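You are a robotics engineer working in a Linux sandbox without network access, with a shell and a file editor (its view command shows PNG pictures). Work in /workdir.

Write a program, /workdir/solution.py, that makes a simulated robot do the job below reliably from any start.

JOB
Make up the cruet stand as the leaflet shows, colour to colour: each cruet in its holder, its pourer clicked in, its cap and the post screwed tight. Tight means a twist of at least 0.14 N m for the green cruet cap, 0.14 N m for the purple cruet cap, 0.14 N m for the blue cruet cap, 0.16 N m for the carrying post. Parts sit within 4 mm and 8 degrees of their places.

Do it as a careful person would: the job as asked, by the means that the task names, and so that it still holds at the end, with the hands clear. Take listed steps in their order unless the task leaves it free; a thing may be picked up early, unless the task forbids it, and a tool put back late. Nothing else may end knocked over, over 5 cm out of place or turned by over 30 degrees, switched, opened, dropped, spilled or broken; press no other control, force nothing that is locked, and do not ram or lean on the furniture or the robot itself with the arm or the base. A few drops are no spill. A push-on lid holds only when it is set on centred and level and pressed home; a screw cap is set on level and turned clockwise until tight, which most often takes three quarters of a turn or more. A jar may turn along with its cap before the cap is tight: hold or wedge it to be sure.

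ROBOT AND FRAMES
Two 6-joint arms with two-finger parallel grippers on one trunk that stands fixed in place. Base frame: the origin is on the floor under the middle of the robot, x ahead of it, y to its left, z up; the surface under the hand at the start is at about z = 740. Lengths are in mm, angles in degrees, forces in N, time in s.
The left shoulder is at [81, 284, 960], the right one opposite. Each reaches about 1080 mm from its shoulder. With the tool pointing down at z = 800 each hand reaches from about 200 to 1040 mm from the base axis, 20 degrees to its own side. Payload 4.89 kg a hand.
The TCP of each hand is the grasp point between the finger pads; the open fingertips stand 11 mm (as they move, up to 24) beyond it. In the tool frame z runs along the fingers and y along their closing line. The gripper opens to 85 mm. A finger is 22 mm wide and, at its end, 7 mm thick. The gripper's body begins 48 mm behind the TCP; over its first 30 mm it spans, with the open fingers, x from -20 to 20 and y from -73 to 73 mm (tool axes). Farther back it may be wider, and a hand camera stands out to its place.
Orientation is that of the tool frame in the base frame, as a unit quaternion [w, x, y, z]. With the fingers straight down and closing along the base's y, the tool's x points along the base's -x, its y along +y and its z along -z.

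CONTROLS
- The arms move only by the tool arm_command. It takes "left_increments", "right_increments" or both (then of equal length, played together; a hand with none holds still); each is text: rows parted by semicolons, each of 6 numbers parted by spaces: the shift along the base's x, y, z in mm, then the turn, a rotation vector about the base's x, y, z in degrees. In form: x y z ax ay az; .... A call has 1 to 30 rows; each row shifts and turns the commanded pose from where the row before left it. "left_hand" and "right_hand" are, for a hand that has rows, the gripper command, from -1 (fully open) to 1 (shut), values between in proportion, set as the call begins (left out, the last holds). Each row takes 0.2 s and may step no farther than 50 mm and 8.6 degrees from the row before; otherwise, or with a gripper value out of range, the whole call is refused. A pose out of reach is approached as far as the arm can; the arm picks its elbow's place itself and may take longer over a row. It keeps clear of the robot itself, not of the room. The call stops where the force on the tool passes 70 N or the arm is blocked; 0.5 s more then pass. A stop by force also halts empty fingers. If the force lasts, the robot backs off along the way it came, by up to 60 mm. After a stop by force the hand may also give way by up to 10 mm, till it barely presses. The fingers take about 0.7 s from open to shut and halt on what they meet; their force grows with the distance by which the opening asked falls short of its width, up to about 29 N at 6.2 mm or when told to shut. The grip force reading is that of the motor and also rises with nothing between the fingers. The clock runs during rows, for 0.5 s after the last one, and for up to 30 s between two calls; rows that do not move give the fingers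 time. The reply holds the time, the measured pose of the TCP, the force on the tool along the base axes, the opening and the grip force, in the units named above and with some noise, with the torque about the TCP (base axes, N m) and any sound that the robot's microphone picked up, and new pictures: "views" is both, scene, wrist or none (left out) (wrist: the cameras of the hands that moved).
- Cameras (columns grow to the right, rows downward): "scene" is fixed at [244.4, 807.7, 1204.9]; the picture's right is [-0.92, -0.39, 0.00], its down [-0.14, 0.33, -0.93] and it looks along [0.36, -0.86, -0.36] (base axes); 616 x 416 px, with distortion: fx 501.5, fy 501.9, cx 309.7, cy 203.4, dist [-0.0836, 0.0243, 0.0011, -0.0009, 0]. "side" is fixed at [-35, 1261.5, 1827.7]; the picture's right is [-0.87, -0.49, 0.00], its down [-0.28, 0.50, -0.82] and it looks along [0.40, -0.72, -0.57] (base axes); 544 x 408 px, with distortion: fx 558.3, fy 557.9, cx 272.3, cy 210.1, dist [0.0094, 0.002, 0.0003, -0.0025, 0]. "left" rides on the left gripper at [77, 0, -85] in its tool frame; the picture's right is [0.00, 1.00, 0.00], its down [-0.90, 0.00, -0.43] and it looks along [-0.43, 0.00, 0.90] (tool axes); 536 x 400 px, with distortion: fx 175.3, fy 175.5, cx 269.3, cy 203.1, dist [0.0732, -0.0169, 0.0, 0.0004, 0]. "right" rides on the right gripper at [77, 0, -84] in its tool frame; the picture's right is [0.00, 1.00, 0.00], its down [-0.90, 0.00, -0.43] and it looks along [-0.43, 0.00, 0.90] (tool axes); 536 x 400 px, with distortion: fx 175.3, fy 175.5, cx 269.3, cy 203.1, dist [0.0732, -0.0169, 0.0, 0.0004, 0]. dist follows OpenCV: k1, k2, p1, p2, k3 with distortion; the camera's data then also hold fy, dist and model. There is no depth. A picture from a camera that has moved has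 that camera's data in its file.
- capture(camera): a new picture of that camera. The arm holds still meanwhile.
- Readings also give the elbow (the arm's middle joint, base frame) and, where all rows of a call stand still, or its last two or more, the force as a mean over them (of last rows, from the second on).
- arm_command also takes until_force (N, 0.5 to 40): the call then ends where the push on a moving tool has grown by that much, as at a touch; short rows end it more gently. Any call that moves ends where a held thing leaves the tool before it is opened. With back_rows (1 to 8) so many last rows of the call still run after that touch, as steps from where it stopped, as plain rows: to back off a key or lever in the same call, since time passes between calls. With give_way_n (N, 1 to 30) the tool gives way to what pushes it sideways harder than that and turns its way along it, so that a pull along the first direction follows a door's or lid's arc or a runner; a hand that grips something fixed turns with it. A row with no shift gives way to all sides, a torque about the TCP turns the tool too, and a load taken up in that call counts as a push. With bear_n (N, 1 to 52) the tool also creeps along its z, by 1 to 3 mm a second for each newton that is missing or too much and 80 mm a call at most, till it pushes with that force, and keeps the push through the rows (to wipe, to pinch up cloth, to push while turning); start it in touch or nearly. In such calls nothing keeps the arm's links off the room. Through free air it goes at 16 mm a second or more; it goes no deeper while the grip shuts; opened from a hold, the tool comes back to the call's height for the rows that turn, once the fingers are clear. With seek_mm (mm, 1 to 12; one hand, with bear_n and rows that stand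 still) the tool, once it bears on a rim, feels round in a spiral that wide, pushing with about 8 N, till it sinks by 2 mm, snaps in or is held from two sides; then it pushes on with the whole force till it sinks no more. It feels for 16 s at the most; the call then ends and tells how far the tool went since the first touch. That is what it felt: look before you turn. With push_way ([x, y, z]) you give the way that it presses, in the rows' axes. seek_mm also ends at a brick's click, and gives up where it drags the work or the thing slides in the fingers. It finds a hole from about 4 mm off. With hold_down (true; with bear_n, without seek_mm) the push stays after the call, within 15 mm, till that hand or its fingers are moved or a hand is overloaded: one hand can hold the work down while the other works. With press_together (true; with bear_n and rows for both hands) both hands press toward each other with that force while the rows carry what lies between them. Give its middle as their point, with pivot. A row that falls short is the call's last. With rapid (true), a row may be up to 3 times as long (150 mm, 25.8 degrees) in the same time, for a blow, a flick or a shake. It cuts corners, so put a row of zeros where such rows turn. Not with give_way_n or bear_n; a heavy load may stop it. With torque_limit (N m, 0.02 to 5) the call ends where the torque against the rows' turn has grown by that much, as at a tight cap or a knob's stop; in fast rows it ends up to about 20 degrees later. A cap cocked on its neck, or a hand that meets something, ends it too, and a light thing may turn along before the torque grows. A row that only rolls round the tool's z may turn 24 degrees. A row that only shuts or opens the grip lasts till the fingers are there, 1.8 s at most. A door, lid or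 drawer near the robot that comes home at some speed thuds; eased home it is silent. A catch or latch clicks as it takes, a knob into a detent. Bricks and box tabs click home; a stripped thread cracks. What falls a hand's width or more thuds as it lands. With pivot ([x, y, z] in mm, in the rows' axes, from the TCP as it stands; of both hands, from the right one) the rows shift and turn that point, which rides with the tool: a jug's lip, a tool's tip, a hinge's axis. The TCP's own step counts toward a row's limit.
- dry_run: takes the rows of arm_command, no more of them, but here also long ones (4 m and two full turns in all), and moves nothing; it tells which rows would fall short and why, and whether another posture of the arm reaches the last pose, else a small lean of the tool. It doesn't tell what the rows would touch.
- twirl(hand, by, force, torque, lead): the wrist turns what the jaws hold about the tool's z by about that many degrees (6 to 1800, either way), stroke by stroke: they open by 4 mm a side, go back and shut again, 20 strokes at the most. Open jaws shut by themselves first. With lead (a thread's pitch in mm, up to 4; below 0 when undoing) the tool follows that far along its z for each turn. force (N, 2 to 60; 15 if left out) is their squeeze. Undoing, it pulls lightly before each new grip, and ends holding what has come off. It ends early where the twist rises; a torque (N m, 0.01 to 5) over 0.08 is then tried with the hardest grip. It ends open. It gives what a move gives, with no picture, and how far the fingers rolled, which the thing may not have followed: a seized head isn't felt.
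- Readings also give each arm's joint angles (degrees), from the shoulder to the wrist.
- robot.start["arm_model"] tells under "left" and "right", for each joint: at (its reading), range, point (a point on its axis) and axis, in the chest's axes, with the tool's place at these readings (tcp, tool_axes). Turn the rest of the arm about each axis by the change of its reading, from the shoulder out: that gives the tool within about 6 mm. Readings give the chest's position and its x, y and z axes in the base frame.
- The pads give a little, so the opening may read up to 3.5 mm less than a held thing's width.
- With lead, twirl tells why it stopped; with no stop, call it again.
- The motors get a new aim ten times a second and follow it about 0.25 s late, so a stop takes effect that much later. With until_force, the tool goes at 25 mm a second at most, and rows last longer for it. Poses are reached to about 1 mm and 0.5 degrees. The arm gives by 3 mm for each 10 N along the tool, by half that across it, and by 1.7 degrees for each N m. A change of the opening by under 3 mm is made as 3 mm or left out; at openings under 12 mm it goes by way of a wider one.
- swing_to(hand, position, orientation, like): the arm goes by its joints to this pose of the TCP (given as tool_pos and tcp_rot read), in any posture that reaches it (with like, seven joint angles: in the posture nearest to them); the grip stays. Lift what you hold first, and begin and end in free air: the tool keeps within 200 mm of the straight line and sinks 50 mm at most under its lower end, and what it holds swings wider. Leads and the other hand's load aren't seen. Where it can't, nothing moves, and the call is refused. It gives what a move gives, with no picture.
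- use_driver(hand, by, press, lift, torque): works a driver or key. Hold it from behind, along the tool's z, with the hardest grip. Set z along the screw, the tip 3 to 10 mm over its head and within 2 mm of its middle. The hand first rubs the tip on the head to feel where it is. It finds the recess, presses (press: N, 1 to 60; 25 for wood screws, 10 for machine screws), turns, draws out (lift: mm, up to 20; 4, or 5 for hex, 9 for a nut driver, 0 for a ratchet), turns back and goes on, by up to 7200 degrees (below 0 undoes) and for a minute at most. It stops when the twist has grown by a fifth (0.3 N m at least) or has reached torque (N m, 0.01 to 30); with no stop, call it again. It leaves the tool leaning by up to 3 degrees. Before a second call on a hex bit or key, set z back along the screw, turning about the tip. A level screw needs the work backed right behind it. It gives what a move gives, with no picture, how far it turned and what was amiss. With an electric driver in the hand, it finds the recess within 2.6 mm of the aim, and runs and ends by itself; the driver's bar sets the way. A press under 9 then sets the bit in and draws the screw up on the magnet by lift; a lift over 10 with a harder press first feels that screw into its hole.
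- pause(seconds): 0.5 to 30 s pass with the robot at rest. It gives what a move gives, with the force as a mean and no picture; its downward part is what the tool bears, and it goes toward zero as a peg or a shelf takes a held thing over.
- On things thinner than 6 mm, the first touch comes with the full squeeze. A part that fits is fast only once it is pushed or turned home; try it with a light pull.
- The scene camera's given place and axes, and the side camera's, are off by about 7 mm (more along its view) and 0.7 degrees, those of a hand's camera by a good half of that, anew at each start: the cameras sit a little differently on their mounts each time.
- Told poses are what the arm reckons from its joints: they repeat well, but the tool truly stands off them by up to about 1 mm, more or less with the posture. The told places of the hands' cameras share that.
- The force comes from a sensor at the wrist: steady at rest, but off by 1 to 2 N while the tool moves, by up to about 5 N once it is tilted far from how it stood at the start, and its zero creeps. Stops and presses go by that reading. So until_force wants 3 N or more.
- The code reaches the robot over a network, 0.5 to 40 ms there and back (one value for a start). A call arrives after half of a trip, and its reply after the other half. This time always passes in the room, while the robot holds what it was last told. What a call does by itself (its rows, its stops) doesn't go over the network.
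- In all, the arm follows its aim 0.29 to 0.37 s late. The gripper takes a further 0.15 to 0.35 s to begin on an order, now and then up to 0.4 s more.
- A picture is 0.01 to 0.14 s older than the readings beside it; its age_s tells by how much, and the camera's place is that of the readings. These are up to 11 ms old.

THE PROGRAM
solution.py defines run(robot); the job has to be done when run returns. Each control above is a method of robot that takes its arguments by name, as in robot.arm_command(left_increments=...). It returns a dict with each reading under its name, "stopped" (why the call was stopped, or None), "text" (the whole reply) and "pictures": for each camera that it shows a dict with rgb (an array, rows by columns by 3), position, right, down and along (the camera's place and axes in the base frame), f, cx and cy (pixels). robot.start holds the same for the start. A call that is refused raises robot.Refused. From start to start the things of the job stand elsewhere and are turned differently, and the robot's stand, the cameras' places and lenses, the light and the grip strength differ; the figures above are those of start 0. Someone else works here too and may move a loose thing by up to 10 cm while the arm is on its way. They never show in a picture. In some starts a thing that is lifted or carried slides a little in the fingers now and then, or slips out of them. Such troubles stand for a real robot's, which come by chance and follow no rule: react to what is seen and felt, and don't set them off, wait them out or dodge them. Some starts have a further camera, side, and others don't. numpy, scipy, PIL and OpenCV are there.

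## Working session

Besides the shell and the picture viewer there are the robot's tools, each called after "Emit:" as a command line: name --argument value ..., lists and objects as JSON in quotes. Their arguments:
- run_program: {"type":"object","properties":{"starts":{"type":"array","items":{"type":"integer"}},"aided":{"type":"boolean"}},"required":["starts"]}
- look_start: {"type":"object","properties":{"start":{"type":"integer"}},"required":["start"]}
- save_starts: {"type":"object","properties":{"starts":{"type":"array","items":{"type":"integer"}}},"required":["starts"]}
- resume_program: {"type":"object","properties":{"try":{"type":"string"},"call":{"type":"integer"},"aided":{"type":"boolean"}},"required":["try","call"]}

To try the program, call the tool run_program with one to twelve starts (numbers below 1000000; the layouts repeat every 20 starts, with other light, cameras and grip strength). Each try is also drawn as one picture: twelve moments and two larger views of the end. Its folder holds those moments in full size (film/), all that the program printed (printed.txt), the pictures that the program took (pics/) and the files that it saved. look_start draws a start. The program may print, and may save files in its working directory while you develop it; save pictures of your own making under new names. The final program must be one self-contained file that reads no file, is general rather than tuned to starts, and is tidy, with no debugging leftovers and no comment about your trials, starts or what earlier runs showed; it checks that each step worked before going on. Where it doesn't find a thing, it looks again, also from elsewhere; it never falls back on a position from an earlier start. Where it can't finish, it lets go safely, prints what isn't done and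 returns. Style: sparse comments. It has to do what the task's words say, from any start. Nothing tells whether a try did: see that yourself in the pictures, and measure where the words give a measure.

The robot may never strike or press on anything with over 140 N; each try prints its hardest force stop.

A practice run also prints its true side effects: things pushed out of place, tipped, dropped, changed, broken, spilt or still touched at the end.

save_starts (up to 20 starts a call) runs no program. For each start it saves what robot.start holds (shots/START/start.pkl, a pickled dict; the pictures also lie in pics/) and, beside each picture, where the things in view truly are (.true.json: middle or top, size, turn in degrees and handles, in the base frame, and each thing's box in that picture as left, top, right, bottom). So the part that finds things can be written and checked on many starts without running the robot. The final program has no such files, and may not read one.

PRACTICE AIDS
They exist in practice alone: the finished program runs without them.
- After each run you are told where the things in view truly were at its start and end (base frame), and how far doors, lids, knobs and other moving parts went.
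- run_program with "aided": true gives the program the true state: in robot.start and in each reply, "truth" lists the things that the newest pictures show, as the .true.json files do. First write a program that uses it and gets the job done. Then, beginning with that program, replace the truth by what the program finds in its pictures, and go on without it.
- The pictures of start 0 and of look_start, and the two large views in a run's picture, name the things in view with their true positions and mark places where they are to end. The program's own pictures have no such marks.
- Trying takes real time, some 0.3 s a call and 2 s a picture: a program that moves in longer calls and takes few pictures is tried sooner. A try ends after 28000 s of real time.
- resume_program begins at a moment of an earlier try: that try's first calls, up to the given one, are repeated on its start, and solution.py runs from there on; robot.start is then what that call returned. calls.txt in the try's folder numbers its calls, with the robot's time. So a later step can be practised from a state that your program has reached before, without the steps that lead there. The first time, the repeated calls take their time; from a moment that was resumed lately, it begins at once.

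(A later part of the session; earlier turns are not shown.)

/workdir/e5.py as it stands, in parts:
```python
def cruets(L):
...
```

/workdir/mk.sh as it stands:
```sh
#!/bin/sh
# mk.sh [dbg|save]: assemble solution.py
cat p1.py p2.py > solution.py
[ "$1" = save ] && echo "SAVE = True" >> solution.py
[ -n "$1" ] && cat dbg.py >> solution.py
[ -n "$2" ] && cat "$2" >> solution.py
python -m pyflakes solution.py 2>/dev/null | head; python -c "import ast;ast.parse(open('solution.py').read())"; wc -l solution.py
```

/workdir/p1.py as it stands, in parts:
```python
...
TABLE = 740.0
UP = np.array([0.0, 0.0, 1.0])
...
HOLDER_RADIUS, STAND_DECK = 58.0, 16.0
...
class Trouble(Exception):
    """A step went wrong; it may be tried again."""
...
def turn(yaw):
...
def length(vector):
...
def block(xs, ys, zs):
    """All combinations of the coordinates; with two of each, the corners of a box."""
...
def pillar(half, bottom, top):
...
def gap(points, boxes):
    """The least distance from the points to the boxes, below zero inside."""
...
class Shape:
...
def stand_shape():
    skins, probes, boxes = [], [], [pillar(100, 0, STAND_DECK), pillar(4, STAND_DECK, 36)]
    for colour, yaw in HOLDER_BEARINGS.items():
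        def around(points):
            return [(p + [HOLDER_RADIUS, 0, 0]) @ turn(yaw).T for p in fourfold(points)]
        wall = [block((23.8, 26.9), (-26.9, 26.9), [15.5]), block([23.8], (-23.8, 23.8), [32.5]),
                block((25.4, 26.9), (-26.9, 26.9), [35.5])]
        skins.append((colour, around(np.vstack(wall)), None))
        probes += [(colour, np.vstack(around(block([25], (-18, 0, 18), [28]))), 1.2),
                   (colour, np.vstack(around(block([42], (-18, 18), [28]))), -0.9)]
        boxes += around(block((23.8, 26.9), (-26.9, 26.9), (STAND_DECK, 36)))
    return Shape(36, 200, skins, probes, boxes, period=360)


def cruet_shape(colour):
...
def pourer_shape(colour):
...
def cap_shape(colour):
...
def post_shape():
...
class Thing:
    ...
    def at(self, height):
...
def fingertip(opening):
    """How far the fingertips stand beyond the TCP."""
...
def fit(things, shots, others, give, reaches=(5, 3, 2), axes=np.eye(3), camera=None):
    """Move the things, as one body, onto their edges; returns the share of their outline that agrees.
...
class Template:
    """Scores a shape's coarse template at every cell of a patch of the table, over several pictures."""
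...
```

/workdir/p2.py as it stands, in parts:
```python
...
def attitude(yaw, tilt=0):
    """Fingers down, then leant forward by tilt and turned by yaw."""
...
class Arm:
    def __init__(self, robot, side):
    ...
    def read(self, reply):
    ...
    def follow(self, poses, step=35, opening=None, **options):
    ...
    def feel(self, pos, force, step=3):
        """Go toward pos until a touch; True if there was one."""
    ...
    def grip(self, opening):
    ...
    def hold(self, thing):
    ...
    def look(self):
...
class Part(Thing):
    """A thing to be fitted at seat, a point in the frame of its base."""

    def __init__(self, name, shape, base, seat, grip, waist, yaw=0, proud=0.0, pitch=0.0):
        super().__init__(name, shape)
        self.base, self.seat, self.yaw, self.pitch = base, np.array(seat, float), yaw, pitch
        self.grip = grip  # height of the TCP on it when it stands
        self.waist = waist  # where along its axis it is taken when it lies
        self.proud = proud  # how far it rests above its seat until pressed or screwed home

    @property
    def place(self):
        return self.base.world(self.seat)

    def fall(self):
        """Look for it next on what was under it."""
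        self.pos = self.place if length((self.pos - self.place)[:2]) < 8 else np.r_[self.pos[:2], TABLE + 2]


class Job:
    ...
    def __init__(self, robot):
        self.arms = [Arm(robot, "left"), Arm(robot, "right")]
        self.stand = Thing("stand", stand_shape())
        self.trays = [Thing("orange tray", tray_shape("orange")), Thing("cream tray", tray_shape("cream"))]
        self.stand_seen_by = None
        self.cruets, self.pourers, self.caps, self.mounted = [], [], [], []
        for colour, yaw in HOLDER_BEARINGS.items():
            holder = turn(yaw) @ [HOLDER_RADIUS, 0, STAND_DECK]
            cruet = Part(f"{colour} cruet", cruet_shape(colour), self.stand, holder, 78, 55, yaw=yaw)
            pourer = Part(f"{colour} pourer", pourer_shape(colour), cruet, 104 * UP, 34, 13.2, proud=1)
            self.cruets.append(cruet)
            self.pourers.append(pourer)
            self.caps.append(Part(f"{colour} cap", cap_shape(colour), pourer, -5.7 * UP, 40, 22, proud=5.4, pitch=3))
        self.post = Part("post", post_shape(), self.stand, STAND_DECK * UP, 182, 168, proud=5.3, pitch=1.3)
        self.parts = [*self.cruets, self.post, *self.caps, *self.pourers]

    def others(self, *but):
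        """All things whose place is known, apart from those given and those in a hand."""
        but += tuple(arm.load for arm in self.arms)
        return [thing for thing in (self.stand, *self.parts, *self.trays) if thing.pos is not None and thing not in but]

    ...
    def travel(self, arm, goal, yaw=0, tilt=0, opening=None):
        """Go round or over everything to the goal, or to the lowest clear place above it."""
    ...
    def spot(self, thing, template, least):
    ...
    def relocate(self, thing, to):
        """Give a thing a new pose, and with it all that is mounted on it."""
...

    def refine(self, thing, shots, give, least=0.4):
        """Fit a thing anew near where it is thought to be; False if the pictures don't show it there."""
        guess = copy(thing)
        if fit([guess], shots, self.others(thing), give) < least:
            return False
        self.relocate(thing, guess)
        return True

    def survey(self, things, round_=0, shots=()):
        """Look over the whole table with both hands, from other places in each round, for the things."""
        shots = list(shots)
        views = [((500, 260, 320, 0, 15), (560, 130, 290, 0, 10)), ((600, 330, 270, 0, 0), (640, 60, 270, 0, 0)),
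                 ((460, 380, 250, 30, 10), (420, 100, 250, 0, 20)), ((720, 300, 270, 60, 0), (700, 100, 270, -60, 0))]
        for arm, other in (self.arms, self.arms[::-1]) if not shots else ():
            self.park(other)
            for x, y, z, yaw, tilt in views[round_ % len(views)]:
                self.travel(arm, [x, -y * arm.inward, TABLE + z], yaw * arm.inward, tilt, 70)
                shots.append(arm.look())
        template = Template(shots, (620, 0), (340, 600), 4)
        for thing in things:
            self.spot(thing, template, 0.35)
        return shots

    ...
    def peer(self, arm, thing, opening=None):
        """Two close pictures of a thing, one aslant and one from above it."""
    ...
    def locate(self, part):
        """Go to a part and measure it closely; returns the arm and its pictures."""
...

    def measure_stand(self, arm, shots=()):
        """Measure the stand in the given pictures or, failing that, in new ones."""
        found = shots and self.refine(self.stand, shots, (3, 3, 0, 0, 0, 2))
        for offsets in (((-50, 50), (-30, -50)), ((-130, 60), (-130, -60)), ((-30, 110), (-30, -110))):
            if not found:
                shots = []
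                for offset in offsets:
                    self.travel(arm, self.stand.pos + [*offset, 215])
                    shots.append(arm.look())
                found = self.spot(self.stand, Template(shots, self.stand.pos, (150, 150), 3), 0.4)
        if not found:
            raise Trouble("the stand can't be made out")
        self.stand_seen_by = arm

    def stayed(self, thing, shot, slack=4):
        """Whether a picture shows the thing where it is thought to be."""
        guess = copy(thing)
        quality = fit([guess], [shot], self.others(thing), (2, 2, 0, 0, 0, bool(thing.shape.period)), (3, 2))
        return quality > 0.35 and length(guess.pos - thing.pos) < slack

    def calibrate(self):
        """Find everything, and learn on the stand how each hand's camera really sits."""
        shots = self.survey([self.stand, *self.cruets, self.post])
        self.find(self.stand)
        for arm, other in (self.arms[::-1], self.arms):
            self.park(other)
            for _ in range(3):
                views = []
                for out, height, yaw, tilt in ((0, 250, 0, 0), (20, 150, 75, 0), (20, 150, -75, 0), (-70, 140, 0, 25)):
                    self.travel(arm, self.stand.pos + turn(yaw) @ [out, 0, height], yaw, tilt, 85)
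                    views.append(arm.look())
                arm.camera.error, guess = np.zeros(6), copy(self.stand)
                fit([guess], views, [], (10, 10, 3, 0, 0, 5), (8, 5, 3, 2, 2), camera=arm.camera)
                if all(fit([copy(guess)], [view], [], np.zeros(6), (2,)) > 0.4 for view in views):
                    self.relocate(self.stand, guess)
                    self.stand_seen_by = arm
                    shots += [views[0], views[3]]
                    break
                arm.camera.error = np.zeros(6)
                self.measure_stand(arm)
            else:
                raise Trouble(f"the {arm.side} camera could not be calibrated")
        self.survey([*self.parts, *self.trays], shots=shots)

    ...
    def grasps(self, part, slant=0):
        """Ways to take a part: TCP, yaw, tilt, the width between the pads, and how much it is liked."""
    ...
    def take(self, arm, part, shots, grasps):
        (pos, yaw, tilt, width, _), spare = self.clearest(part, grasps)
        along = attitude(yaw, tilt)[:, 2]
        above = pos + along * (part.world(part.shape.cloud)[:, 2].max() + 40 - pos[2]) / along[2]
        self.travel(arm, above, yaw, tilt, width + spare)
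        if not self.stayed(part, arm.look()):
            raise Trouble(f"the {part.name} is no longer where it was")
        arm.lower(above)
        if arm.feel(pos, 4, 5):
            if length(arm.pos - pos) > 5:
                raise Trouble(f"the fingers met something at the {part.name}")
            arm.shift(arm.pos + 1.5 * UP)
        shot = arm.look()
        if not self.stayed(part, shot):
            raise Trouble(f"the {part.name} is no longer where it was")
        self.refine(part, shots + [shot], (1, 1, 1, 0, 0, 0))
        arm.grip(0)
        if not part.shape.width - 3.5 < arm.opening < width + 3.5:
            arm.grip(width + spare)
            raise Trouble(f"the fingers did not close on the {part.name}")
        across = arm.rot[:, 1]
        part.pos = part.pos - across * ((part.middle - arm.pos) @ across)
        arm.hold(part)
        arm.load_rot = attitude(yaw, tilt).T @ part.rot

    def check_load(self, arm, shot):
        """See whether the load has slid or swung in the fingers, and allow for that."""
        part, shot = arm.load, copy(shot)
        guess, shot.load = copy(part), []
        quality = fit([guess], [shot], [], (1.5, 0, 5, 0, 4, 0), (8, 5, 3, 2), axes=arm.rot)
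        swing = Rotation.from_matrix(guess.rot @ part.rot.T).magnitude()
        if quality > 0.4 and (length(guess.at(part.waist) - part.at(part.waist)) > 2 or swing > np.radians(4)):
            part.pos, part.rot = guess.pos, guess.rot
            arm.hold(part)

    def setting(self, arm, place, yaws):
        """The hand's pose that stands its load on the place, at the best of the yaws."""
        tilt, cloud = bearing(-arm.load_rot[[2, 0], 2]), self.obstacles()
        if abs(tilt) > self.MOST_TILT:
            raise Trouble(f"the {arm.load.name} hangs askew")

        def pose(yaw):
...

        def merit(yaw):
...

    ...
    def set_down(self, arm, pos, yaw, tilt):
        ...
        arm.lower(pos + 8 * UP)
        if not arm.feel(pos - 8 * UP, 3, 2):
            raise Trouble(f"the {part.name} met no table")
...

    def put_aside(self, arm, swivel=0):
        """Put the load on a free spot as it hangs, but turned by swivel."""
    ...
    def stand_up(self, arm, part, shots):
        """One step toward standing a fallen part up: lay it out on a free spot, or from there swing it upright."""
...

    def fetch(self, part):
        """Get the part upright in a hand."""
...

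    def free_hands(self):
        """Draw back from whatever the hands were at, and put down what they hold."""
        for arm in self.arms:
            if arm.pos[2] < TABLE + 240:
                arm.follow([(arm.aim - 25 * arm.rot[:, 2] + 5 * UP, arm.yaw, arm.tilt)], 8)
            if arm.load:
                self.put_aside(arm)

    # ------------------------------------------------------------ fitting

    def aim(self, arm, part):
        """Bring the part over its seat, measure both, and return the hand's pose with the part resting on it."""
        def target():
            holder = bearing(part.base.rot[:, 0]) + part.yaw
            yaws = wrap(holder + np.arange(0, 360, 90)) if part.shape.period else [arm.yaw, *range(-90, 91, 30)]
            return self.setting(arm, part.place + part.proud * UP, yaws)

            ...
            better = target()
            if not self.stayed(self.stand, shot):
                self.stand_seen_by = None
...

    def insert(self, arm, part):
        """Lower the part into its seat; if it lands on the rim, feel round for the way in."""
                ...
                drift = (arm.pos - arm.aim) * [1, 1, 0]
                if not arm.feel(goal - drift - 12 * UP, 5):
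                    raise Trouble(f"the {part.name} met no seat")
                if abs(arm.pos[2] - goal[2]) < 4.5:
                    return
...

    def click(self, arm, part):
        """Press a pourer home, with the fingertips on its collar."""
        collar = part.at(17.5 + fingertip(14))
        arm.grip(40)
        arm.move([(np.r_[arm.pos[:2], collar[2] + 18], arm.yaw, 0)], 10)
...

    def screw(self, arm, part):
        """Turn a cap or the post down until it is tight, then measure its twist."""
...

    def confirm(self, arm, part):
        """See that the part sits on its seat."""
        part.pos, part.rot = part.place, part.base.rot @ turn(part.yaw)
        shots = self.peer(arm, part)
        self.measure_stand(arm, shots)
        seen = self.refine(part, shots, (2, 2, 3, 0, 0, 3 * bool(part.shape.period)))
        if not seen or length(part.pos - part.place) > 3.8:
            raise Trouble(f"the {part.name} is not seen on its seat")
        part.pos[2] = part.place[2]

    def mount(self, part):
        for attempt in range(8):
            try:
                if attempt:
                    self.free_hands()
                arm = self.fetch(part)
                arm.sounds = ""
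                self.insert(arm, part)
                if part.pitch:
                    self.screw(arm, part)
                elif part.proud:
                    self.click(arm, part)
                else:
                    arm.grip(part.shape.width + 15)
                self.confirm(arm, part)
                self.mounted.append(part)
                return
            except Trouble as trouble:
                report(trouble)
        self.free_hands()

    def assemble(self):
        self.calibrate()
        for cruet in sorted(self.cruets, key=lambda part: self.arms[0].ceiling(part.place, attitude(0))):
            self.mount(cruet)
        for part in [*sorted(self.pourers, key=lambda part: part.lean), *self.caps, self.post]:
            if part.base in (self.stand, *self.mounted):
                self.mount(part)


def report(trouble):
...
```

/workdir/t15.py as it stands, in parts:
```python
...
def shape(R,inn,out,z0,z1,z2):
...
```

```bash
cd /workdir && python - <<'E'
p=open('p1.py').read()
a=p.index("        wall = [block((23.8"); b=p.index("        skins.append((colour, around(np.vstack(wall))")
p=p[:a]+'''        wall = [block((23.6, 27.1), (-27.1, 27.1), [15.2]), block([23.6], (-23.6, 23.6), [33]),
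                block((25.4, 27.1), (-27.1, 27.1), [35.7])]
'''+p[b:]
p=p.replace("block((23.8, 26.9), (-26.9, 26.9), (STAND_DECK, 36))","block((23.6, 27), (-27, 27), (STAND_DECK, 36))")
open('p1.py','w').write(p)

p=open('p2.py').read()
def rep(a,b):
    global p
    assert p.count(a)==1,(p.count(a),a)
    p=p.replace(a,b)
def between(a,b,new):
    global p
    i=p.index(a); j=p.index(b,i); p=p[:i]+new+p[j:]
between("    def __init__(self, name, shape, base, seat","    @property\n    def place",'''    def __init__(self, name, shape, base, seat, depth, grip, waist, yaw=0, proud=0.0, pitch=0.0):
        super().__init__(name, shape)
        self.base, self.seat, self.yaw, self.pitch = base, np.array(seat, float), yaw, pitch
        self.depth = depth  # how far it goes in past the rim of its seat
        self.proud = proud  # how far it then stands above its seat until pressed or screwed home
        self.grip = grip  # height of the TCP on it when it stands
        self.waist = waist  # where along its axis it is taken when it lies
        self.fast = False

''')
between("            cruet = Part(f","        self.parts = [",'''            cruet = Part(f"{colour} cruet", cruet_shape(colour), self.stand, holder,
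                         depth=19, grip=78, waist=55, yaw=yaw)
            pourer = Part(f"{colour} pourer", pourer_shape(colour), cruet, 104 * UP,
                          depth=9, grip=34, waist=13.2, proud=1)
            cap = Part(f"{colour} cap", cap_shape(colour), pourer, -5.7 * UP,
                       depth=17, grip=40, waist=22, proud=5.4, pitch=3)
            self.cruets.append(cruet)
            self.pourers.append(pourer)
            self.caps.append(cap)
        self.post = Part("post", post_shape(), self.stand, STAND_DECK * UP,
                         depth=15, grip=182, waist=168, proud=5.3, pitch=1.3)
''')
between("    def refine(","    def survey(",'''    def refit(self, thing, shots, give, reaches=(5, 3, 2)):
        """A copy of the thing fitted anew near where it is thought to be, and the quality of that fit."""
        body = [thing, *self.mounted] if thing is self.stand else [thing]
        guesses = [copy(member) for member in body]
        return guesses[0], fit(guesses, shots, self.others(*body), give, reaches)

    def refine(self, thing, shots, give, least=0.38):
        """Correct a thing's pose; False if the pictures don't show it there."""
        guess, quality = self.refit(thing, shots, give)
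        if quality > least:
            self.relocate(thing, guess)
        return quality > least

    def stayed(self, thing, shots, slack=4):
        """Whether the pictures show the thing where it is thought to be."""
        guess, quality = self.refit(thing, shots, (2, 2, 0, 0, 0, bool(thing.shape.period)), (3, 2))
        return quality > 0.35 and gap(guess.pos[None], pillar(slack, -9, 9) + thing.pos) < 0

''')
between("    def measure_stand(","    def calibrate(",'''    def measure_stand(self, arm):
        """Measure the stand anew, looking for it if it has been moved."""
        for offsets in (((-60, 50), (-40, -50)), ((-130, 60), (-130, -60)), ((-30, 110), (-30, -110))):
            shots = []
            for offset in offsets:
                self.travel(arm, self.stand.pos + [*offset, 215])
                shots.append(arm.look())
            if (self.refine(self.stand, shots, (3, 3, 0, 0, 0, 2))
                    or self.spot(self.stand, Template(shots, self.stand.pos, (150, 150), 3), 0.35)):
                self.stand_seen_by = arm
                return
        raise Trouble("the stand can't be made out")

''')
p=p.replace("return quality > 0.35 and gap(guess.pos[None], pillar(slack, -9, 9) + thing.pos) < 0","return quality > 0.35 and length(guess.pos - thing.pos) < slack")
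rep("self.stayed(part, arm.look())","self.stayed(part, [arm.look()])")
rep("self.stayed(part, shot)","self.stayed(part, [shot])")
rep("self.stayed(self.stand, shot)","self.stayed(self.stand, [shot], 3)")
rep('''        arm.load_rot = attitude(yaw, tilt).T @ part.rot

''','''        arm.load_rot = attitude(yaw, tilt).T @ part.rot
        arm.load_bias = np.zeros(3)
        arm.load_bias = self.sight_load(arm, arm.look(), (1, 1, 2, 0, 0, 0), (3, 2))[1]

    def sight_load(self, arm, shot, give, reaches):
        """How well the load fits the picture, and its shift in the tool frame and its attitude there."""
        part, shot = arm.load, copy(shot)
        guess, shot.load = copy(part), []
        guess.pos = part.pos + arm.rot @ arm.load_bias
        quality = fit([guess], [shot], [], give, reaches, axes=arm.rot)
        return quality, (guess.at(part.waist) - part.at(part.waist)) @ arm.rot - arm.load_bias, guess.rot

''')
between("    def check_load(","    def setting(",'''    def check_load(self, arm, shot):
        """See whether the load has slid or swung in the fingers, and allow for that."""
        part = arm.load
        slide = np.r_[np.abs(arm.rot[2]).round(1) * 5, 0, 0, 0]
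        sights = [self.sight_load(arm, shot, give, reaches) for give, reaches in
                  ((slide, (3, 2)), (slide, (8, 5, 3, 2)), ((3, 0, 5, 0, 6, 0), (8, 5, 3, 2)))]
        quality, shift, rot = sights[np.argmax([sight[0] - 0.12 * rank for rank, sight in enumerate(sights)])]
        if quality > 0.4:
            part.pos, part.rot = part.at(part.waist) + arm.rot @ shift - part.waist * rot[:, 2], rot
            arm.hold(part)

''')
rep("if not arm.feel(pos - 8 * UP, 3, 2):","if not arm.feel(pos - 30 * UP, 3, 2):")
between("    def fetch(","    def free_hands(","")
rep('''                if not arm.feel(goal - drift - 12 * UP, 5):
''','''                if not arm.feel(goal - drift - 16 * UP, 11):
''')
rep("if abs(arm.pos[2] - goal[2]) < 4.5:","if arm.pos[2] - goal[2] < part.depth / 2:")
rep("        collar = part.at(17.5 + fingertip(14))\n","        collar = np.r_[part.pos[:2], part.place[2] + part.proud + 17.5 + fingertip(14)]\n")
between("    def confirm(","    def assemble(",'''    def confirm(self, arm, part):
        """See that the part sits on its seat."""
        part.pos, part.rot = part.place, part.base.rot @ turn(part.yaw)
        shots = self.peer(arm, part)
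        seen = self.refine(part, shots, (2, 2, 3, 0, 0, 3 * bool(part.shape.period)))
        if not seen or length(part.pos - part.place) > 4:
            self.measure_stand(arm)
            raise Trouble(f"the {part.name} is not seen on its seat")
        part.pos[2] = part.place[2]

    def advance(self, part):
        """Take the next step with a part; True once it is mounted."""
        arm, shots = self.locate(part)
        if part.lean > 45:
            self.stand_up(arm, part, shots)
            return False
        if not part.fast or length(part.pos - part.place) > 8:
            self.take(arm, part, shots, self.grasps(part))
            arm.sounds = ""
            self.insert(arm, part)
            if part.pitch:
                self.screw(arm, part)
            elif part.proud:
                self.click(arm, part)
            else:
                arm.grip(part.shape.width + 15)
            part.fast = bool(part.proud)
        self.confirm(arm, part)
        return True

    def mount(self, part):
        for _ in range(12):
            try:
                if self.advance(part):
                    self.mounted.append(part)
                    return
            except Trouble as trouble:
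                report(trouble)
                self.free_hands()

''')
between("    def free_hands(","    # ------------------------------------------------------------ fitting",'''    def free_hands(self):
        """Draw back from whatever the hands were at, and put down what they hold."""
        for arm in self.arms:
            for _ in range(3):
                try:
                    if arm.pos[2] < TABLE + 240:
                        arm.follow([(arm.aim - 25 * arm.rot[:, 2] + 5 * UP, arm.yaw, arm.tilt)], 8)
                    if arm.load:
                        self.put_aside(arm)
                    break
                except Trouble as trouble:
                    report(trouble)
            else:
                raise Trouble(f"the {arm.side} hand could not be freed")

''')
open('p2.py','w').write(p)
E
./mk.sh save; grep -h -A1 "fit stand \[[0-9]*, [0-9]*\] " runs/011_*/log.txt | grep -E "fit ([a-z]+ (cap|pourer|cruet)|post) " | awk '{n=($3=="post")?"post":$4; for(i=1;i<=NF;i++) if($i=="q") q=$(i+1); if(!(n in m)||q<m[n]) m[n]=q; c[n]++} END{for(k in m) print k,c[k],m[k]}'; grep -h "search" runs/011_*/log.txt | grep -E "\[[0-9]+, [0-9]+\]" | awk '{n=($3=="post"||$3=="stand")?$3:$4; for(i=1;i<=NF;i++) if($i=="q") {q=$(i+1); a=$(i+3)}; if(q>0.3){ if(!(n in m)||q<m[n]) m[n]=q; if(!(n in d)||q-a<d[n]) d[n]=q-a; c[n]++}} END{for(k in m) print "search",k,c[k],m[k],"margin",d[k]}'
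```

```text
1216 solution.py
cap 16 0.80
cruet 18 0.64
post 4 0.71
pourer 18 0.85
search stand 16 0.37 margin 0.37
search cap 17 0.63 margin 0.29
search cruet 20 0.51 margin 0.44
search post 5 0.75 margin 0.55
search pourer 30 0.71 margin 0.04
```

```bash
cd /workdir && wc -l p1.py p2.py dbg.py solution.py && cat mk.sh && ls runs && cat p1.py
```

```text
   467 p1.py
   674 p2.py
    74 dbg.py
  1216 solution.py
  2431 total
#!/bin/sh
# mk.sh [dbg|save]: assemble solution.py
cat p1.py p2.py > solution.py
[ "$1" = save ] && echo "SAVE = True" >> solution.py
[ -n "$1" ] && cat dbg.py >> solution.py
[ -n "$2" ] && cat "$2" >> solution.py
python -m pyflakes solution.py 2>/dev/null | head; python -c "import ast;ast.parse(open('solution.py').read())"; wc -l solution.py
002_start0
003_start0
004_start0
005_start0
006_start0
007_start0
008_start21
008_start22
008_start23
008_start24
008_start25
008_start26
008_start27
008_start28
009_start41
009_start42
009_start43
009_start44
009_start45
009_start46
009_start47
009_start48
009_start49
009_start50
009_start51
009_start52
010_start60
010_start61
011_start63
011_start64
011_start66
011_start69
011_start73
011_start81
"""Make up the cruet stand: cruets into their holders, pourers clicked in, caps and post screwed tight.

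Lengths are in mm and angles in degrees. Every part is found by fitting its shape to the hand cameras' pictures.
"""
from copy import copy
from dataclasses import dataclass, field

import cv2
import numpy as np
from scipy.spatial.transform import Rotation

TABLE = 740.0
UP = np.array([0.0, 0.0, 1.0])
HOLDER_BEARINGS = {"blue": 0, "green": 120, "purple": 240}
HOLDER_RADIUS, STAND_DECK = 58.0, 16.0
CONTENTS = {"blue": "amber", "green": "dark", "purple": "dark"}

# Hue, its tolerance, and the ranges of saturation and of brightness, with the table top taken as white.
TINTS = {
    "blue": (218, 26, (0.25, 2), (0.12, 9)),
    "green": (130, 52, (0.27, 2), (0.12, 9)),
    "purple": (290, 44, (0.27, 2), (0.12, 9)),
    "amber": (38, 8, (0.42, 2), (0.35, 9)),
    "orange": (25, 8, (0.40, 2), (0.45, 9)),
    "cream": (40, 14, (0.14, 0.40), (0.55, 9)),
    "red": (10, 12, (0.36, 2), (0.04, 0.75)),
    "dark": (0, 360, (-1, 2), (-1, 0.52)),
    "white": (0, 360, (-1, 0.24), (0.40, 9)),
}


class Trouble(Exception):
    """A step went wrong; it may be tried again."""


# ---------------------------------------------------------------- geometry

def spin(vector):
    return Rotation.from_rotvec(np.asarray(vector, float), degrees=True).as_matrix()


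def turn(yaw):
    return spin([0, 0, yaw])


def wrap(angle, period=360):
    return (angle + period / 2) % period - period / 2


def bearing(vector):
    return float(np.degrees(np.arctan2(vector[1], vector[0])))


def length(vector):
    return float(np.linalg.norm(vector))


def ramp(value, width):
    return np.clip(value / width + 0.5, 0, 1)


def block(xs, ys, zs):
    """All combinations of the coordinates; with two of each, the corners of a box."""
    return np.array([(x, y, z) for x in xs for y in ys for z in zs], float)


def pillar(half, bottom, top):
    return block((-half, half), (-half, half), (bottom, top))


def lathe(*rings, count=24):
    a = np.linspace(0, 2 * np.pi, count, endpoint=False)
    return np.vstack([np.c_[r * np.cos(a), r * np.sin(a), np.full(count, z)] for r, z in rings])


def fourfold(points):
    return [points @ turn(yaw).T for yaw in (0, 90, 180, 270)]


def box_frames(boxes):
    """First corners, axes and sizes of boxes."""
    boxes = np.reshape(boxes, (-1, 8, 3))
    edges = boxes[:, [4, 2, 1]] - boxes[:, :1]
    sizes = np.linalg.norm(edges, axis=2, keepdims=True)
    return boxes[:, 0, :, None], edges / sizes, sizes


def hidden(points, eye, boxes, margin=1.5):
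    """Which points have one of the boxes between them and the eye."""
    corners, axes, sizes = box_frames(boxes)
    start, way = axes @ (eye[:, None] - corners), axes @ (points - eye).T + 1e-9
    a, b = (-margin - start) / way, (sizes + margin - start) / way
    enter, leave = np.minimum(a, b).max(1), np.maximum(a, b).min(1)
    return ((enter < leave) & (enter < 1) & (leave > 0)).any(0)


def gap(points, boxes):
    """The least distance from the points to the boxes, below zero inside."""
    corners, axes, sizes = box_frames(boxes)
    out = np.abs(axes @ (np.transpose(points) - corners) - sizes / 2) - sizes / 2
    return (np.linalg.norm(out.clip(0), axis=1) + out.max(1).clip(None, 0)).min(initial=np.inf)


# ---------------------------------------------------------------- the parts

@dataclass
class Shape:
    """A part in its own frame: origin under its middle, z up along its axis."""
    height: float
    width: float
    skins: list  # tint, convex pieces, the way they face
    probes: list  # tint, points, weight: a coarse template for the search
    boxes: list
    period: float = 0  # turn after which it looks the same; 0 if round
    leans: tuple = ()  # the leans at which it rests when it has fallen over
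    blind: list = field(default_factory=list)  # its own boxes that cover its skins

    def __post_init__(self):
        clouds = []
        for box in self.boxes:
            counts = np.ceil(box_frames(box)[2].ravel() / 7).astype(int) + 1
            grid = block(*(np.linspace(0, 1, n) for n in counts))
            points = box[0] + grid[(grid % 1 == 0).any(1)] @ (box[[4, 2, 1]] - box[0])
            if self.period != 90 and np.allclose(box.mean(0)[:2], 0):
                points[:, :2] *= np.minimum(1, box[7, 0] / np.hypot(points[:, :1], points[:, 1:2]).clip(1))
            clouds.append(points)
        self.cloud = np.vstack(clouds)
        self.loose, self.stubby = bool(self.leans), self.height < 1.5 * self.width


def stand_shape():
    skins, probes, boxes = [], [], [pillar(100, 0, STAND_DECK), pillar(4, STAND_DECK, 36)]
    for colour, yaw in HOLDER_BEARINGS.items():
        def around(points):
            return [(p + [HOLDER_RADIUS, 0, 0]) @ turn(yaw).T for p in fourfold(points)]
        wall = [block((23.6, 27.1), (-27.1, 27.1), [15.2]), block([23.6], (-23.6, 23.6), [33]),
                block((25.4, 27.1), (-27.1, 27.1), [35.7])]
        skins.append((colour, around(np.vstack(wall)), None))
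        probes += [(colour, np.vstack(around(block([25], (-18, 0, 18), [28]))), 1.2),
                   (colour, np.vstack(around(block([42], (-18, 18), [28]))), -0.9)]
        boxes += around(block((23.6, 27), (-27, 27), (STAND_DECK, 36)))
    return Shape(36, 200, skins, probes, boxes, period=360)


def cruet_shape(colour):
    def on_face(half, bottom, top):
        return fourfold(block([22.6], (-half, half), (bottom, top)))
    top = np.vstack(fourfold(block([21.9], (-19.2, 19.2), (81, 83))))
    skins = [(CONTENTS[colour], [top, lathe((20, 83), (13, 93))], UP)]
    for way, low, high, middle in zip(fourfold(np.array([1.0, 0, 0])), on_face(17.6, 32.3, 39.8),
                                      on_face(17.6, 64.2, 72), on_face(16, 39.8, 64.2)):
        skins += [(colour, [low, high], way), ("white", [middle], way)]
    probes = [(CONTENTS[colour], np.vstack(fourfold(block([18], (-17, 0), [82]))), 1.0),
              (CONTENTS[colour], np.vstack(fourfold(block([29], (-15, 15), [82]))), -1.0),
              (colour, np.vstack(fourfold(block([22.6], (-12, 0, 12), (36, 68)))), 4.0)]
    neck = pillar(12.5, 90, 113)
    return Shape(113, 45, skins, probes, [pillar(22.5, 0, 83), neck], period=90, leans=(90,), blind=[neck])


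def round_shape(tint, pieces, core, shell, bare=(), leans=(90,)):
    solids = [lathe(*rings) for rings in pieces]
    boxes = [pillar(s[:, 0].max(), s[:, 2].min(), s[:, 2].max()) for s in solids] + list(bare)
    probes = [(tint, lathe(*core, count=6), 1.0), (tint, lathe(*shell, count=8), -1.0)]
    corners = np.vstack(boxes)
    return Shape(corners[:, 2].max(), 2 * corners[:, 0].max(), [(tint, solids, None)], probes, boxes, leans=leans)


def pourer_shape(colour):
    pieces = [((6.4, 0), (7.9, 2), (7.9, 9)), ((11.4, 9), (11.4, 17.2)), ((5.2, 17.2), (2.5, 29))]
    return round_shape(colour, pieces, core=((4, 3), (8, 13), (1, 23)), shell=((13, 0), (16, 13), (9, 26)),
                       leans=(90, 64))


def cap_shape(colour):
    return round_shape(colour, [((17, 0), (17, 39), (16, 40))], core=((12, 6), (12, 34)), shell=((24, 6), (24, 34)))


def post_shape():
    knob = ((10.5, 151), (15.5, 156), (15.5, 185), (11.5, 189))
    return round_shape("red", [knob], core=((10, 158), (10, 182)), shell=((23, 158), (23, 182)),
                       bare=(pillar(9.5, 0, 25), pillar(4, 25, 150)))


def tray_shape(tint):
    outer = np.vstack(fourfold(block([109], (-100, 100), (0, 12))) + fourfold(block([106], [106], (0, 12))))
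    probes = [(tint, np.vstack(fourfold(block([100], (-90, -30, 30, 90), [8]))), 1.0),
              (tint, np.vstack(fourfold(block([122], (-90, -30, 30, 90), [8]))), -1.0)]
    rims = fourfold(block((106, 110), (-110, 110), (0, 14)))
    return Shape(14, 220, [(tint, [outer], None)], probes, rims, period=90)


class Thing:
    def __init__(self, name, shape):
        self.name, self.shape = name, shape
        self.pos, self.rot = None, np.eye(3)

    def world(self, points):
        return np.asarray(points, float) @ self.rot.T + self.pos

    def at(self, height):
        return self.world([0, 0, height])

    @property
    def boxes(self):
        return [self.world(box) for box in self.shape.boxes]

    @property
    def middle(self):
        return self.at(self.shape.height / 2)

    @property
    def lean(self):
        return float(np.degrees(np.arccos(np.clip(self.rot[2, 2], -1, 1))))


def fingertip(opening):
    """How far the fingertips stand beyond the TCP."""
    return np.sqrt(57 ** 2 - (opening / 2 - 5.4) ** 2) - 32.7


def hand_boxes(opening):
    """The fingers, gripper, camera and wrist, in the tool frame."""
    tip, half = fingertip(opening), opening / 2
    finger = [block((-11, 11), (half, half + 8), (tip - 22, tip)),
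              block((-12, 12), (half, half + 18), (tip - 40, tip - 22)),
              block((-19, 19), (max(half - 12, 0), 56 + half * 0.42), (-90, tip - 40))]
    return finger + [box * [1, -1, 1] for box in finger] + [
        block((-20, 20), (-40, 40), (-80, -48)), block((-40, 40), (-45, 45), (-290, -78)),
        block((-57, -30), (-18, 18), (-120, -79)), block((62, 99), (-14, 14), (-115, -81))]


# ---------------------------------------------------------------- seeing

class Camera:
    """What is learnt about a hand camera: its white, and how it sits off its told place."""

    def __init__(self, rgb):
        self.white = np.median(rgb[20:150, 130:400].reshape(-1, 3), 0).astype(np.float32)
        self.error = np.zeros(6)


class Shot:
    def __init__(self, picture, camera, hand, load=None):
        self.camera, self.hand, self.load = camera, hand, load.boxes if load else []
        self.image = picture["rgb"].astype(np.float32) / camera.white
        self.hsv = cv2.cvtColor(cv2.GaussianBlur(self.image, (0, 0), 0.8), cv2.COLOR_RGB2HSV)
        self.focal = np.array([picture["f"], picture.get("fy", picture["f"])])
        self.centre = np.array([picture["cx"], picture["cy"]])
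        self.dist = picture.get("dist", [0] * 5)
        u, _, vt = np.linalg.svd(np.array([picture["right"], picture["down"], picture["along"]], float).T)
        self.told = np.array(picture["position"], float), u @ vt
        self.tints = {}

    def pose(self):
        (eye, axes), error = self.told, self.camera.error
        return eye + axes @ error[:3], axes @ spin(error[3:])

    def plane(self, points):
        eye, axes = self.pose()
        local = (points - eye) @ axes
        return (local[:, :2] / local[:, 2:].clip(1)).clip(-1.6, 1.6)

    def project(self, points):
        x, y = self.plane(points).T
        k1, k2, p1, p2, k3 = self.dist
        r = np.minimum(x * x + y * y, 3.4)
        gain = 1 + r * (k1 + r * (k2 + r * k3))
        return np.c_[x * gain + 2 * p1 * x * y + p2 * (r + 2 * x * x),
                     y * gain + 2 * p2 * x * y + p1 * (r + 2 * y * y)] * self.focal + self.centre

    def shows(self, points, boxes=()):
        pixels = self.project(points)
        inside = ((pixels > 6) & (pixels < np.array(self.image.shape[1::-1]) - 7)).all(1)
        return inside & ~hidden(points, self.pose()[0], [*self.hand, *self.load, *boxes])

    def tint(self, name):
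        if name not in self.tints:
            hue, spread, (pale, vivid), (dim, bright) = TINTS[name]
            h, s, v = self.hsv.transpose(2, 0, 1)
            self.tints[name] = (ramp(spread - np.abs(wrap(h - hue)), spread / 2)
                                * ramp(np.minimum(s - pale, vivid - s), 0.16)
                                * ramp(v - dim, 0.08) * ramp(bright - v, 0.25)).astype(np.float32)
        return self.tints[name]

    def outline(self, pieces):
        """Points on the joint silhouette of convex pieces, and its outward normals in the picture."""
        hulls = []
        for piece in pieces:
            flat = self.plane(piece) * self.focal
            ring = cv2.convexHull(flat.astype(np.float32), returnPoints=False).ravel()
            sides = np.roll(flat[ring], -1, 0) - flat[ring]
            lengths = np.linalg.norm(sides, axis=1) + 1e-9
            hulls.append((piece[ring], flat[ring], sides, lengths, sides[:, ::-1] * [1, -1] / lengths[:, None]))
        points, normals = [], []
        for hull in hulls:
            corners, flat, sides, lengths, outward = hull
            starts = np.r_[0, np.cumsum(lengths)]
            along = np.arange(1, starts[-1], max(2, starts[-1] / 150))
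            i = np.searchsorted(starts, along) - 1
            share = ((along - starts[i]) / lengths[i])[:, None]
            free = np.ones(len(i), bool)
            for other in hulls:
                for step in (0.3, 2.0) if other is not hull else ():
                    beside = flat[i] + sides[i] * share + step * outward[i]
                    free &= (beside @ other[4].T - (other[4] * other[1]).sum(1)).max(1) > 0
            points.append((corners[i] + (np.roll(corners, -1, 0)[i] - corners[i]) * share)[free])
            normals.append(outward[i][free])
        return np.vstack(points), np.vstack(normals)

    def edges(self, tint, pixels, normals, reach):
        """How far along each normal the tint ends, and whether it does so within reach."""
        steps = np.arange(-reach - 2, reach + 2.01, 0.5)
        line = (pixels[:, None] + normals[:, None] * steps[:, None]).astype(np.float32)
        colours = cv2.remap(self.image, line, None, cv2.INTER_CUBIC)
        tinted = cv2.remap(self.tint(tint), line, None, cv2.INTER_LINEAR)
        slope = np.linalg.norm(colours[:, 6:-2] - colours[:, 2:-6], axis=2)
        drop = ((tinted[:, :-8] + tinted[:, 1:-7]) / 2 - tinted[:, 8:]).clip(0)
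        rows, best = np.arange(len(pixels)), np.argmax(slope * drop, 1)
        found = drop[rows, best] > 0.25
        for climb in (True, True, False):
            best = best.clip(1, slope.shape[1] - 2)
            a, b, c = near = [slope[rows, best + i] for i in (-1, 0, 1)]
            best = best + (np.argmax(near, 0) - 1) * climb
        return steps[4:-4][best] + np.clip((a - c) / np.minimum(a - 2 * b + c, -1e-6), -2, 2) / 4, found


def match(things, shots, others, reach):
    """Outline points of the things with the edges found near them, and the number of points in view."""
    matches, in_view = [], 0
    for shot in shots:
        eye = shot.pose()[0]
        for thing in things:
            cover = [box for other in [*others, *things] if other is not thing for box in other.boxes]
            cover += [thing.world(box) for box in thing.shape.blind]
            for tint, pieces, way in thing.shape.skins:
                pieces = [thing.world(piece) for piece in pieces]
                sight = eye - pieces[0].mean(0)
                if way is not None and sight @ thing.rot @ way < 0.3 * length(sight):
                    continue
                points, normals = shot.outline(pieces)
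                seen = shot.shows(points, [box for box in cover if box[:, 2].max() > points[:, 2].min(initial=0)])
                if seen.any():
                    points, normals = points[seen], normals[seen]
                    pixels = shot.project(points)
                    offsets, found = shot.edges(tint, pixels, normals, reach)
                    targets = (pixels * normals).sum(1) + offsets
                    matches.append((shot, points[found], normals[found], targets[found]))
                    in_view += len(points)
    return matches, in_view


def fit(things, shots, others, give, reaches=(5, 3, 2), axes=np.eye(3), camera=None):
    """Move the things, as one body, onto their edges; returns the share of their outline that agrees.

    give holds the likely shift along and turn about the axes. A given camera's error is fitted as well.
    """
    pivot, homes = things[0].middle, [(thing.pos, thing.rot) for thing in things]
    scale = np.r_[give, [4, 4, 4, 0.5, 0.5, 0.5] if camera else []].astype(float)
    first_error = camera.error if camera else None

    def apply(x):
        shift, rot = axes @ (x * scale)[:3], spin(axes @ (x * scale)[3:6])
        if camera:
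            camera.error = first_error + (x * scale)[6:]
        return rot, pivot + shift - rot @ pivot

    def misses(x):
        rot, shift = apply(x)
        return np.concatenate([(shot.project(points @ rot.T + shift) * normals).sum(1) - targets
                               for shot, points, normals, targets in matches])

    x, quality = np.zeros(len(scale)), 0.0
    for reach in reaches:
        rot, shift = apply(x)
        matches, in_view = match(things, shots, others, reach)
        if sum(len(m[1]) for m in matches) < 12:
            return 0.0
        matches = [(shot, (points - shift) @ rot, normals, targets) for shot, points, normals, targets in matches]
        miss = misses(x)
        slopes = np.array([(misses(x + d) - miss) / 0.01 if s else 0 * miss
                           for s, d in zip(scale, np.eye(len(x)) * 0.01)]).T
        step = np.zeros(len(x))
        for spread in reach * np.array([1, 0.5, 0.3, 0.2, 0.2, 0.2]):
            weighted = slopes.T / (1 + ((miss + slopes @ step) / spread) ** 2)
            step = -np.linalg.solve(weighted @ slopes + np.eye(len(x)), weighted @ miss + x)
        x = x + step
        quality = np.exp(-misses(x) ** 2 / 1.5).sum() / in_view
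        rot, shift = apply(x)
        for thing, (pos, home_rot) in zip(things, homes):
            thing.pos, thing.rot = rot @ pos + shift, rot @ home_rot
    return float(quality)


class Template:
    """Scores a shape's coarse template at every cell of a patch of the table, over several pictures."""

    def __init__(self, shots, centre, span, step):
        self.shots, self.step, self.pad = shots, step, int(160 / step)
        self.xs, self.ys = (np.arange(c - s - 160, c + s + 160, step) for c, s in zip(centre, span))
        self.views, self.layers = {}, {}

    def layer(self, tint, z):
        """How much the pictures show the tint at each cell, at this height."""
        xs, ys = self.xs[::3], self.ys[::3]

        def fine(values):
            return cv2.warpAffine(values.reshape(len(xs), len(ys), -1).astype(np.float32), 3 * np.eye(2, 3),
                                  (len(self.ys), len(self.xs)), borderMode=cv2.BORDER_REPLICATE)
        if z not in self.views:
            points = np.stack(np.meshgrid(xs, ys, [z], indexing="ij"), -1).reshape(-1, 3)
            self.views[z] = [(shot, shot.project(points), shot.shows(points)) for shot in self.shots]
        if (tint, z) not in self.layers:
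            total = sum(cv2.remap(shot.tint(tint), fine(pixels), None, cv2.INTER_LINEAR) * fine(seen)
                        for shot, pixels, seen in self.views[z])
            self.layers[tint, z] = total / fine(sum(seen for _, _, seen in self.views[z]).clip(2))
        return self.layers[tint, z]

    def score(self, shape, rot, level):
        sums = {}
        for tint, points, weight in shape.probes:
            for x, y, z in (points - shape.height / 2 * UP) @ rot.T:
                i, j = self.pad + round(x / self.step), self.pad + round(y / self.step)
                patch = self.layer(tint, 4 * round((level + z) / 4))[i:i - 2 * self.pad, j:j - 2 * self.pad]
                sums[tint] = sums.get(tint, 0) + weight / len(points) * patch
        return np.min(list(sums.values()), 0)

    def guesses(self, shape, lying):
        """For each peak, best first: its score, the shape's middle there and its likely attitudes."""
        if lying:
            yaws, leans = range(0, 360, 15 if shape.stubby else 5), shape.leans
            doubts = range(0, 360, 60 if shape.stubby else 180)
        else:
            yaws, leans = np.arange(0, shape.period or 1, 10 if shape.loose else 5), (0,)
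            doubts = (0, 30, 60) if shape.loose and shape.period else (0,)
        level = TABLE + 2 + (shape.width if lying else shape.height) / 2
        scores = np.array([self.score(shape, turn(yaw) @ spin([0, leans[0], 0]), level) for yaw in yaws])
        best, clear = scores.max(0), round(20 / self.step)
        while best.max() > 0.12:
            i, j = np.unravel_index(best.argmax(), best.shape)
            yaw = yaws[scores[:, i, j].argmax()]
            yield (best[i, j], np.array([self.xs[i + self.pad], self.ys[j + self.pad], level]),
                   [turn(yaw + doubt) @ spin([0, lean, 0]) for doubt in doubts for lean in leans])
            best[max(i - clear, 0):i + clear + 1, max(j - clear, 0):j + clear + 1] = 0


def search(thing, template, others):
    """The poses in which the thing may be, as copies of it with their quality, best first."""
    shape, found = thing.shape, []

    def examine(guess, weight):
        shots = sorted(template.shots, key=lambda shot: length(shot.pose()[0] - guess.middle))[:4]
        swivel = 25 if guess.lean > 45 or shape.period else 0
        return weight * fit([guess], shots, others, (6, 6, 4 * shape.loose, 0, 0, swivel), (5, 3, 2)), guess

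    if thing.pos is not None:
        found.append(examine(copy(thing), 1))
    taken = [box for other in others if other.shape.loose and shape.loose for box in other.boxes]
    for lying in (False, True)[:1 + shape.loose]:
        peaks = (peak for peak in template.guesses(shape, lying) if gap([peak[1]], taken) > 3)
        for _, (score, middle, rots) in zip(range(3), peaks):
            for rot in rots:
                guess = copy(thing)
                guess.pos, guess.rot = middle - rot[:, 2] * shape.height / 2 - 2 * UP * (not shape.loose), rot
                result = examine(guess, min(1, score / 0.35))
                if -5 < guess.world(shape.cloud)[:, 2].min() - TABLE < STAND_DECK + 5:
                    found.append(result)
    return sorted(found, key=lambda pair: -pair[0])
```

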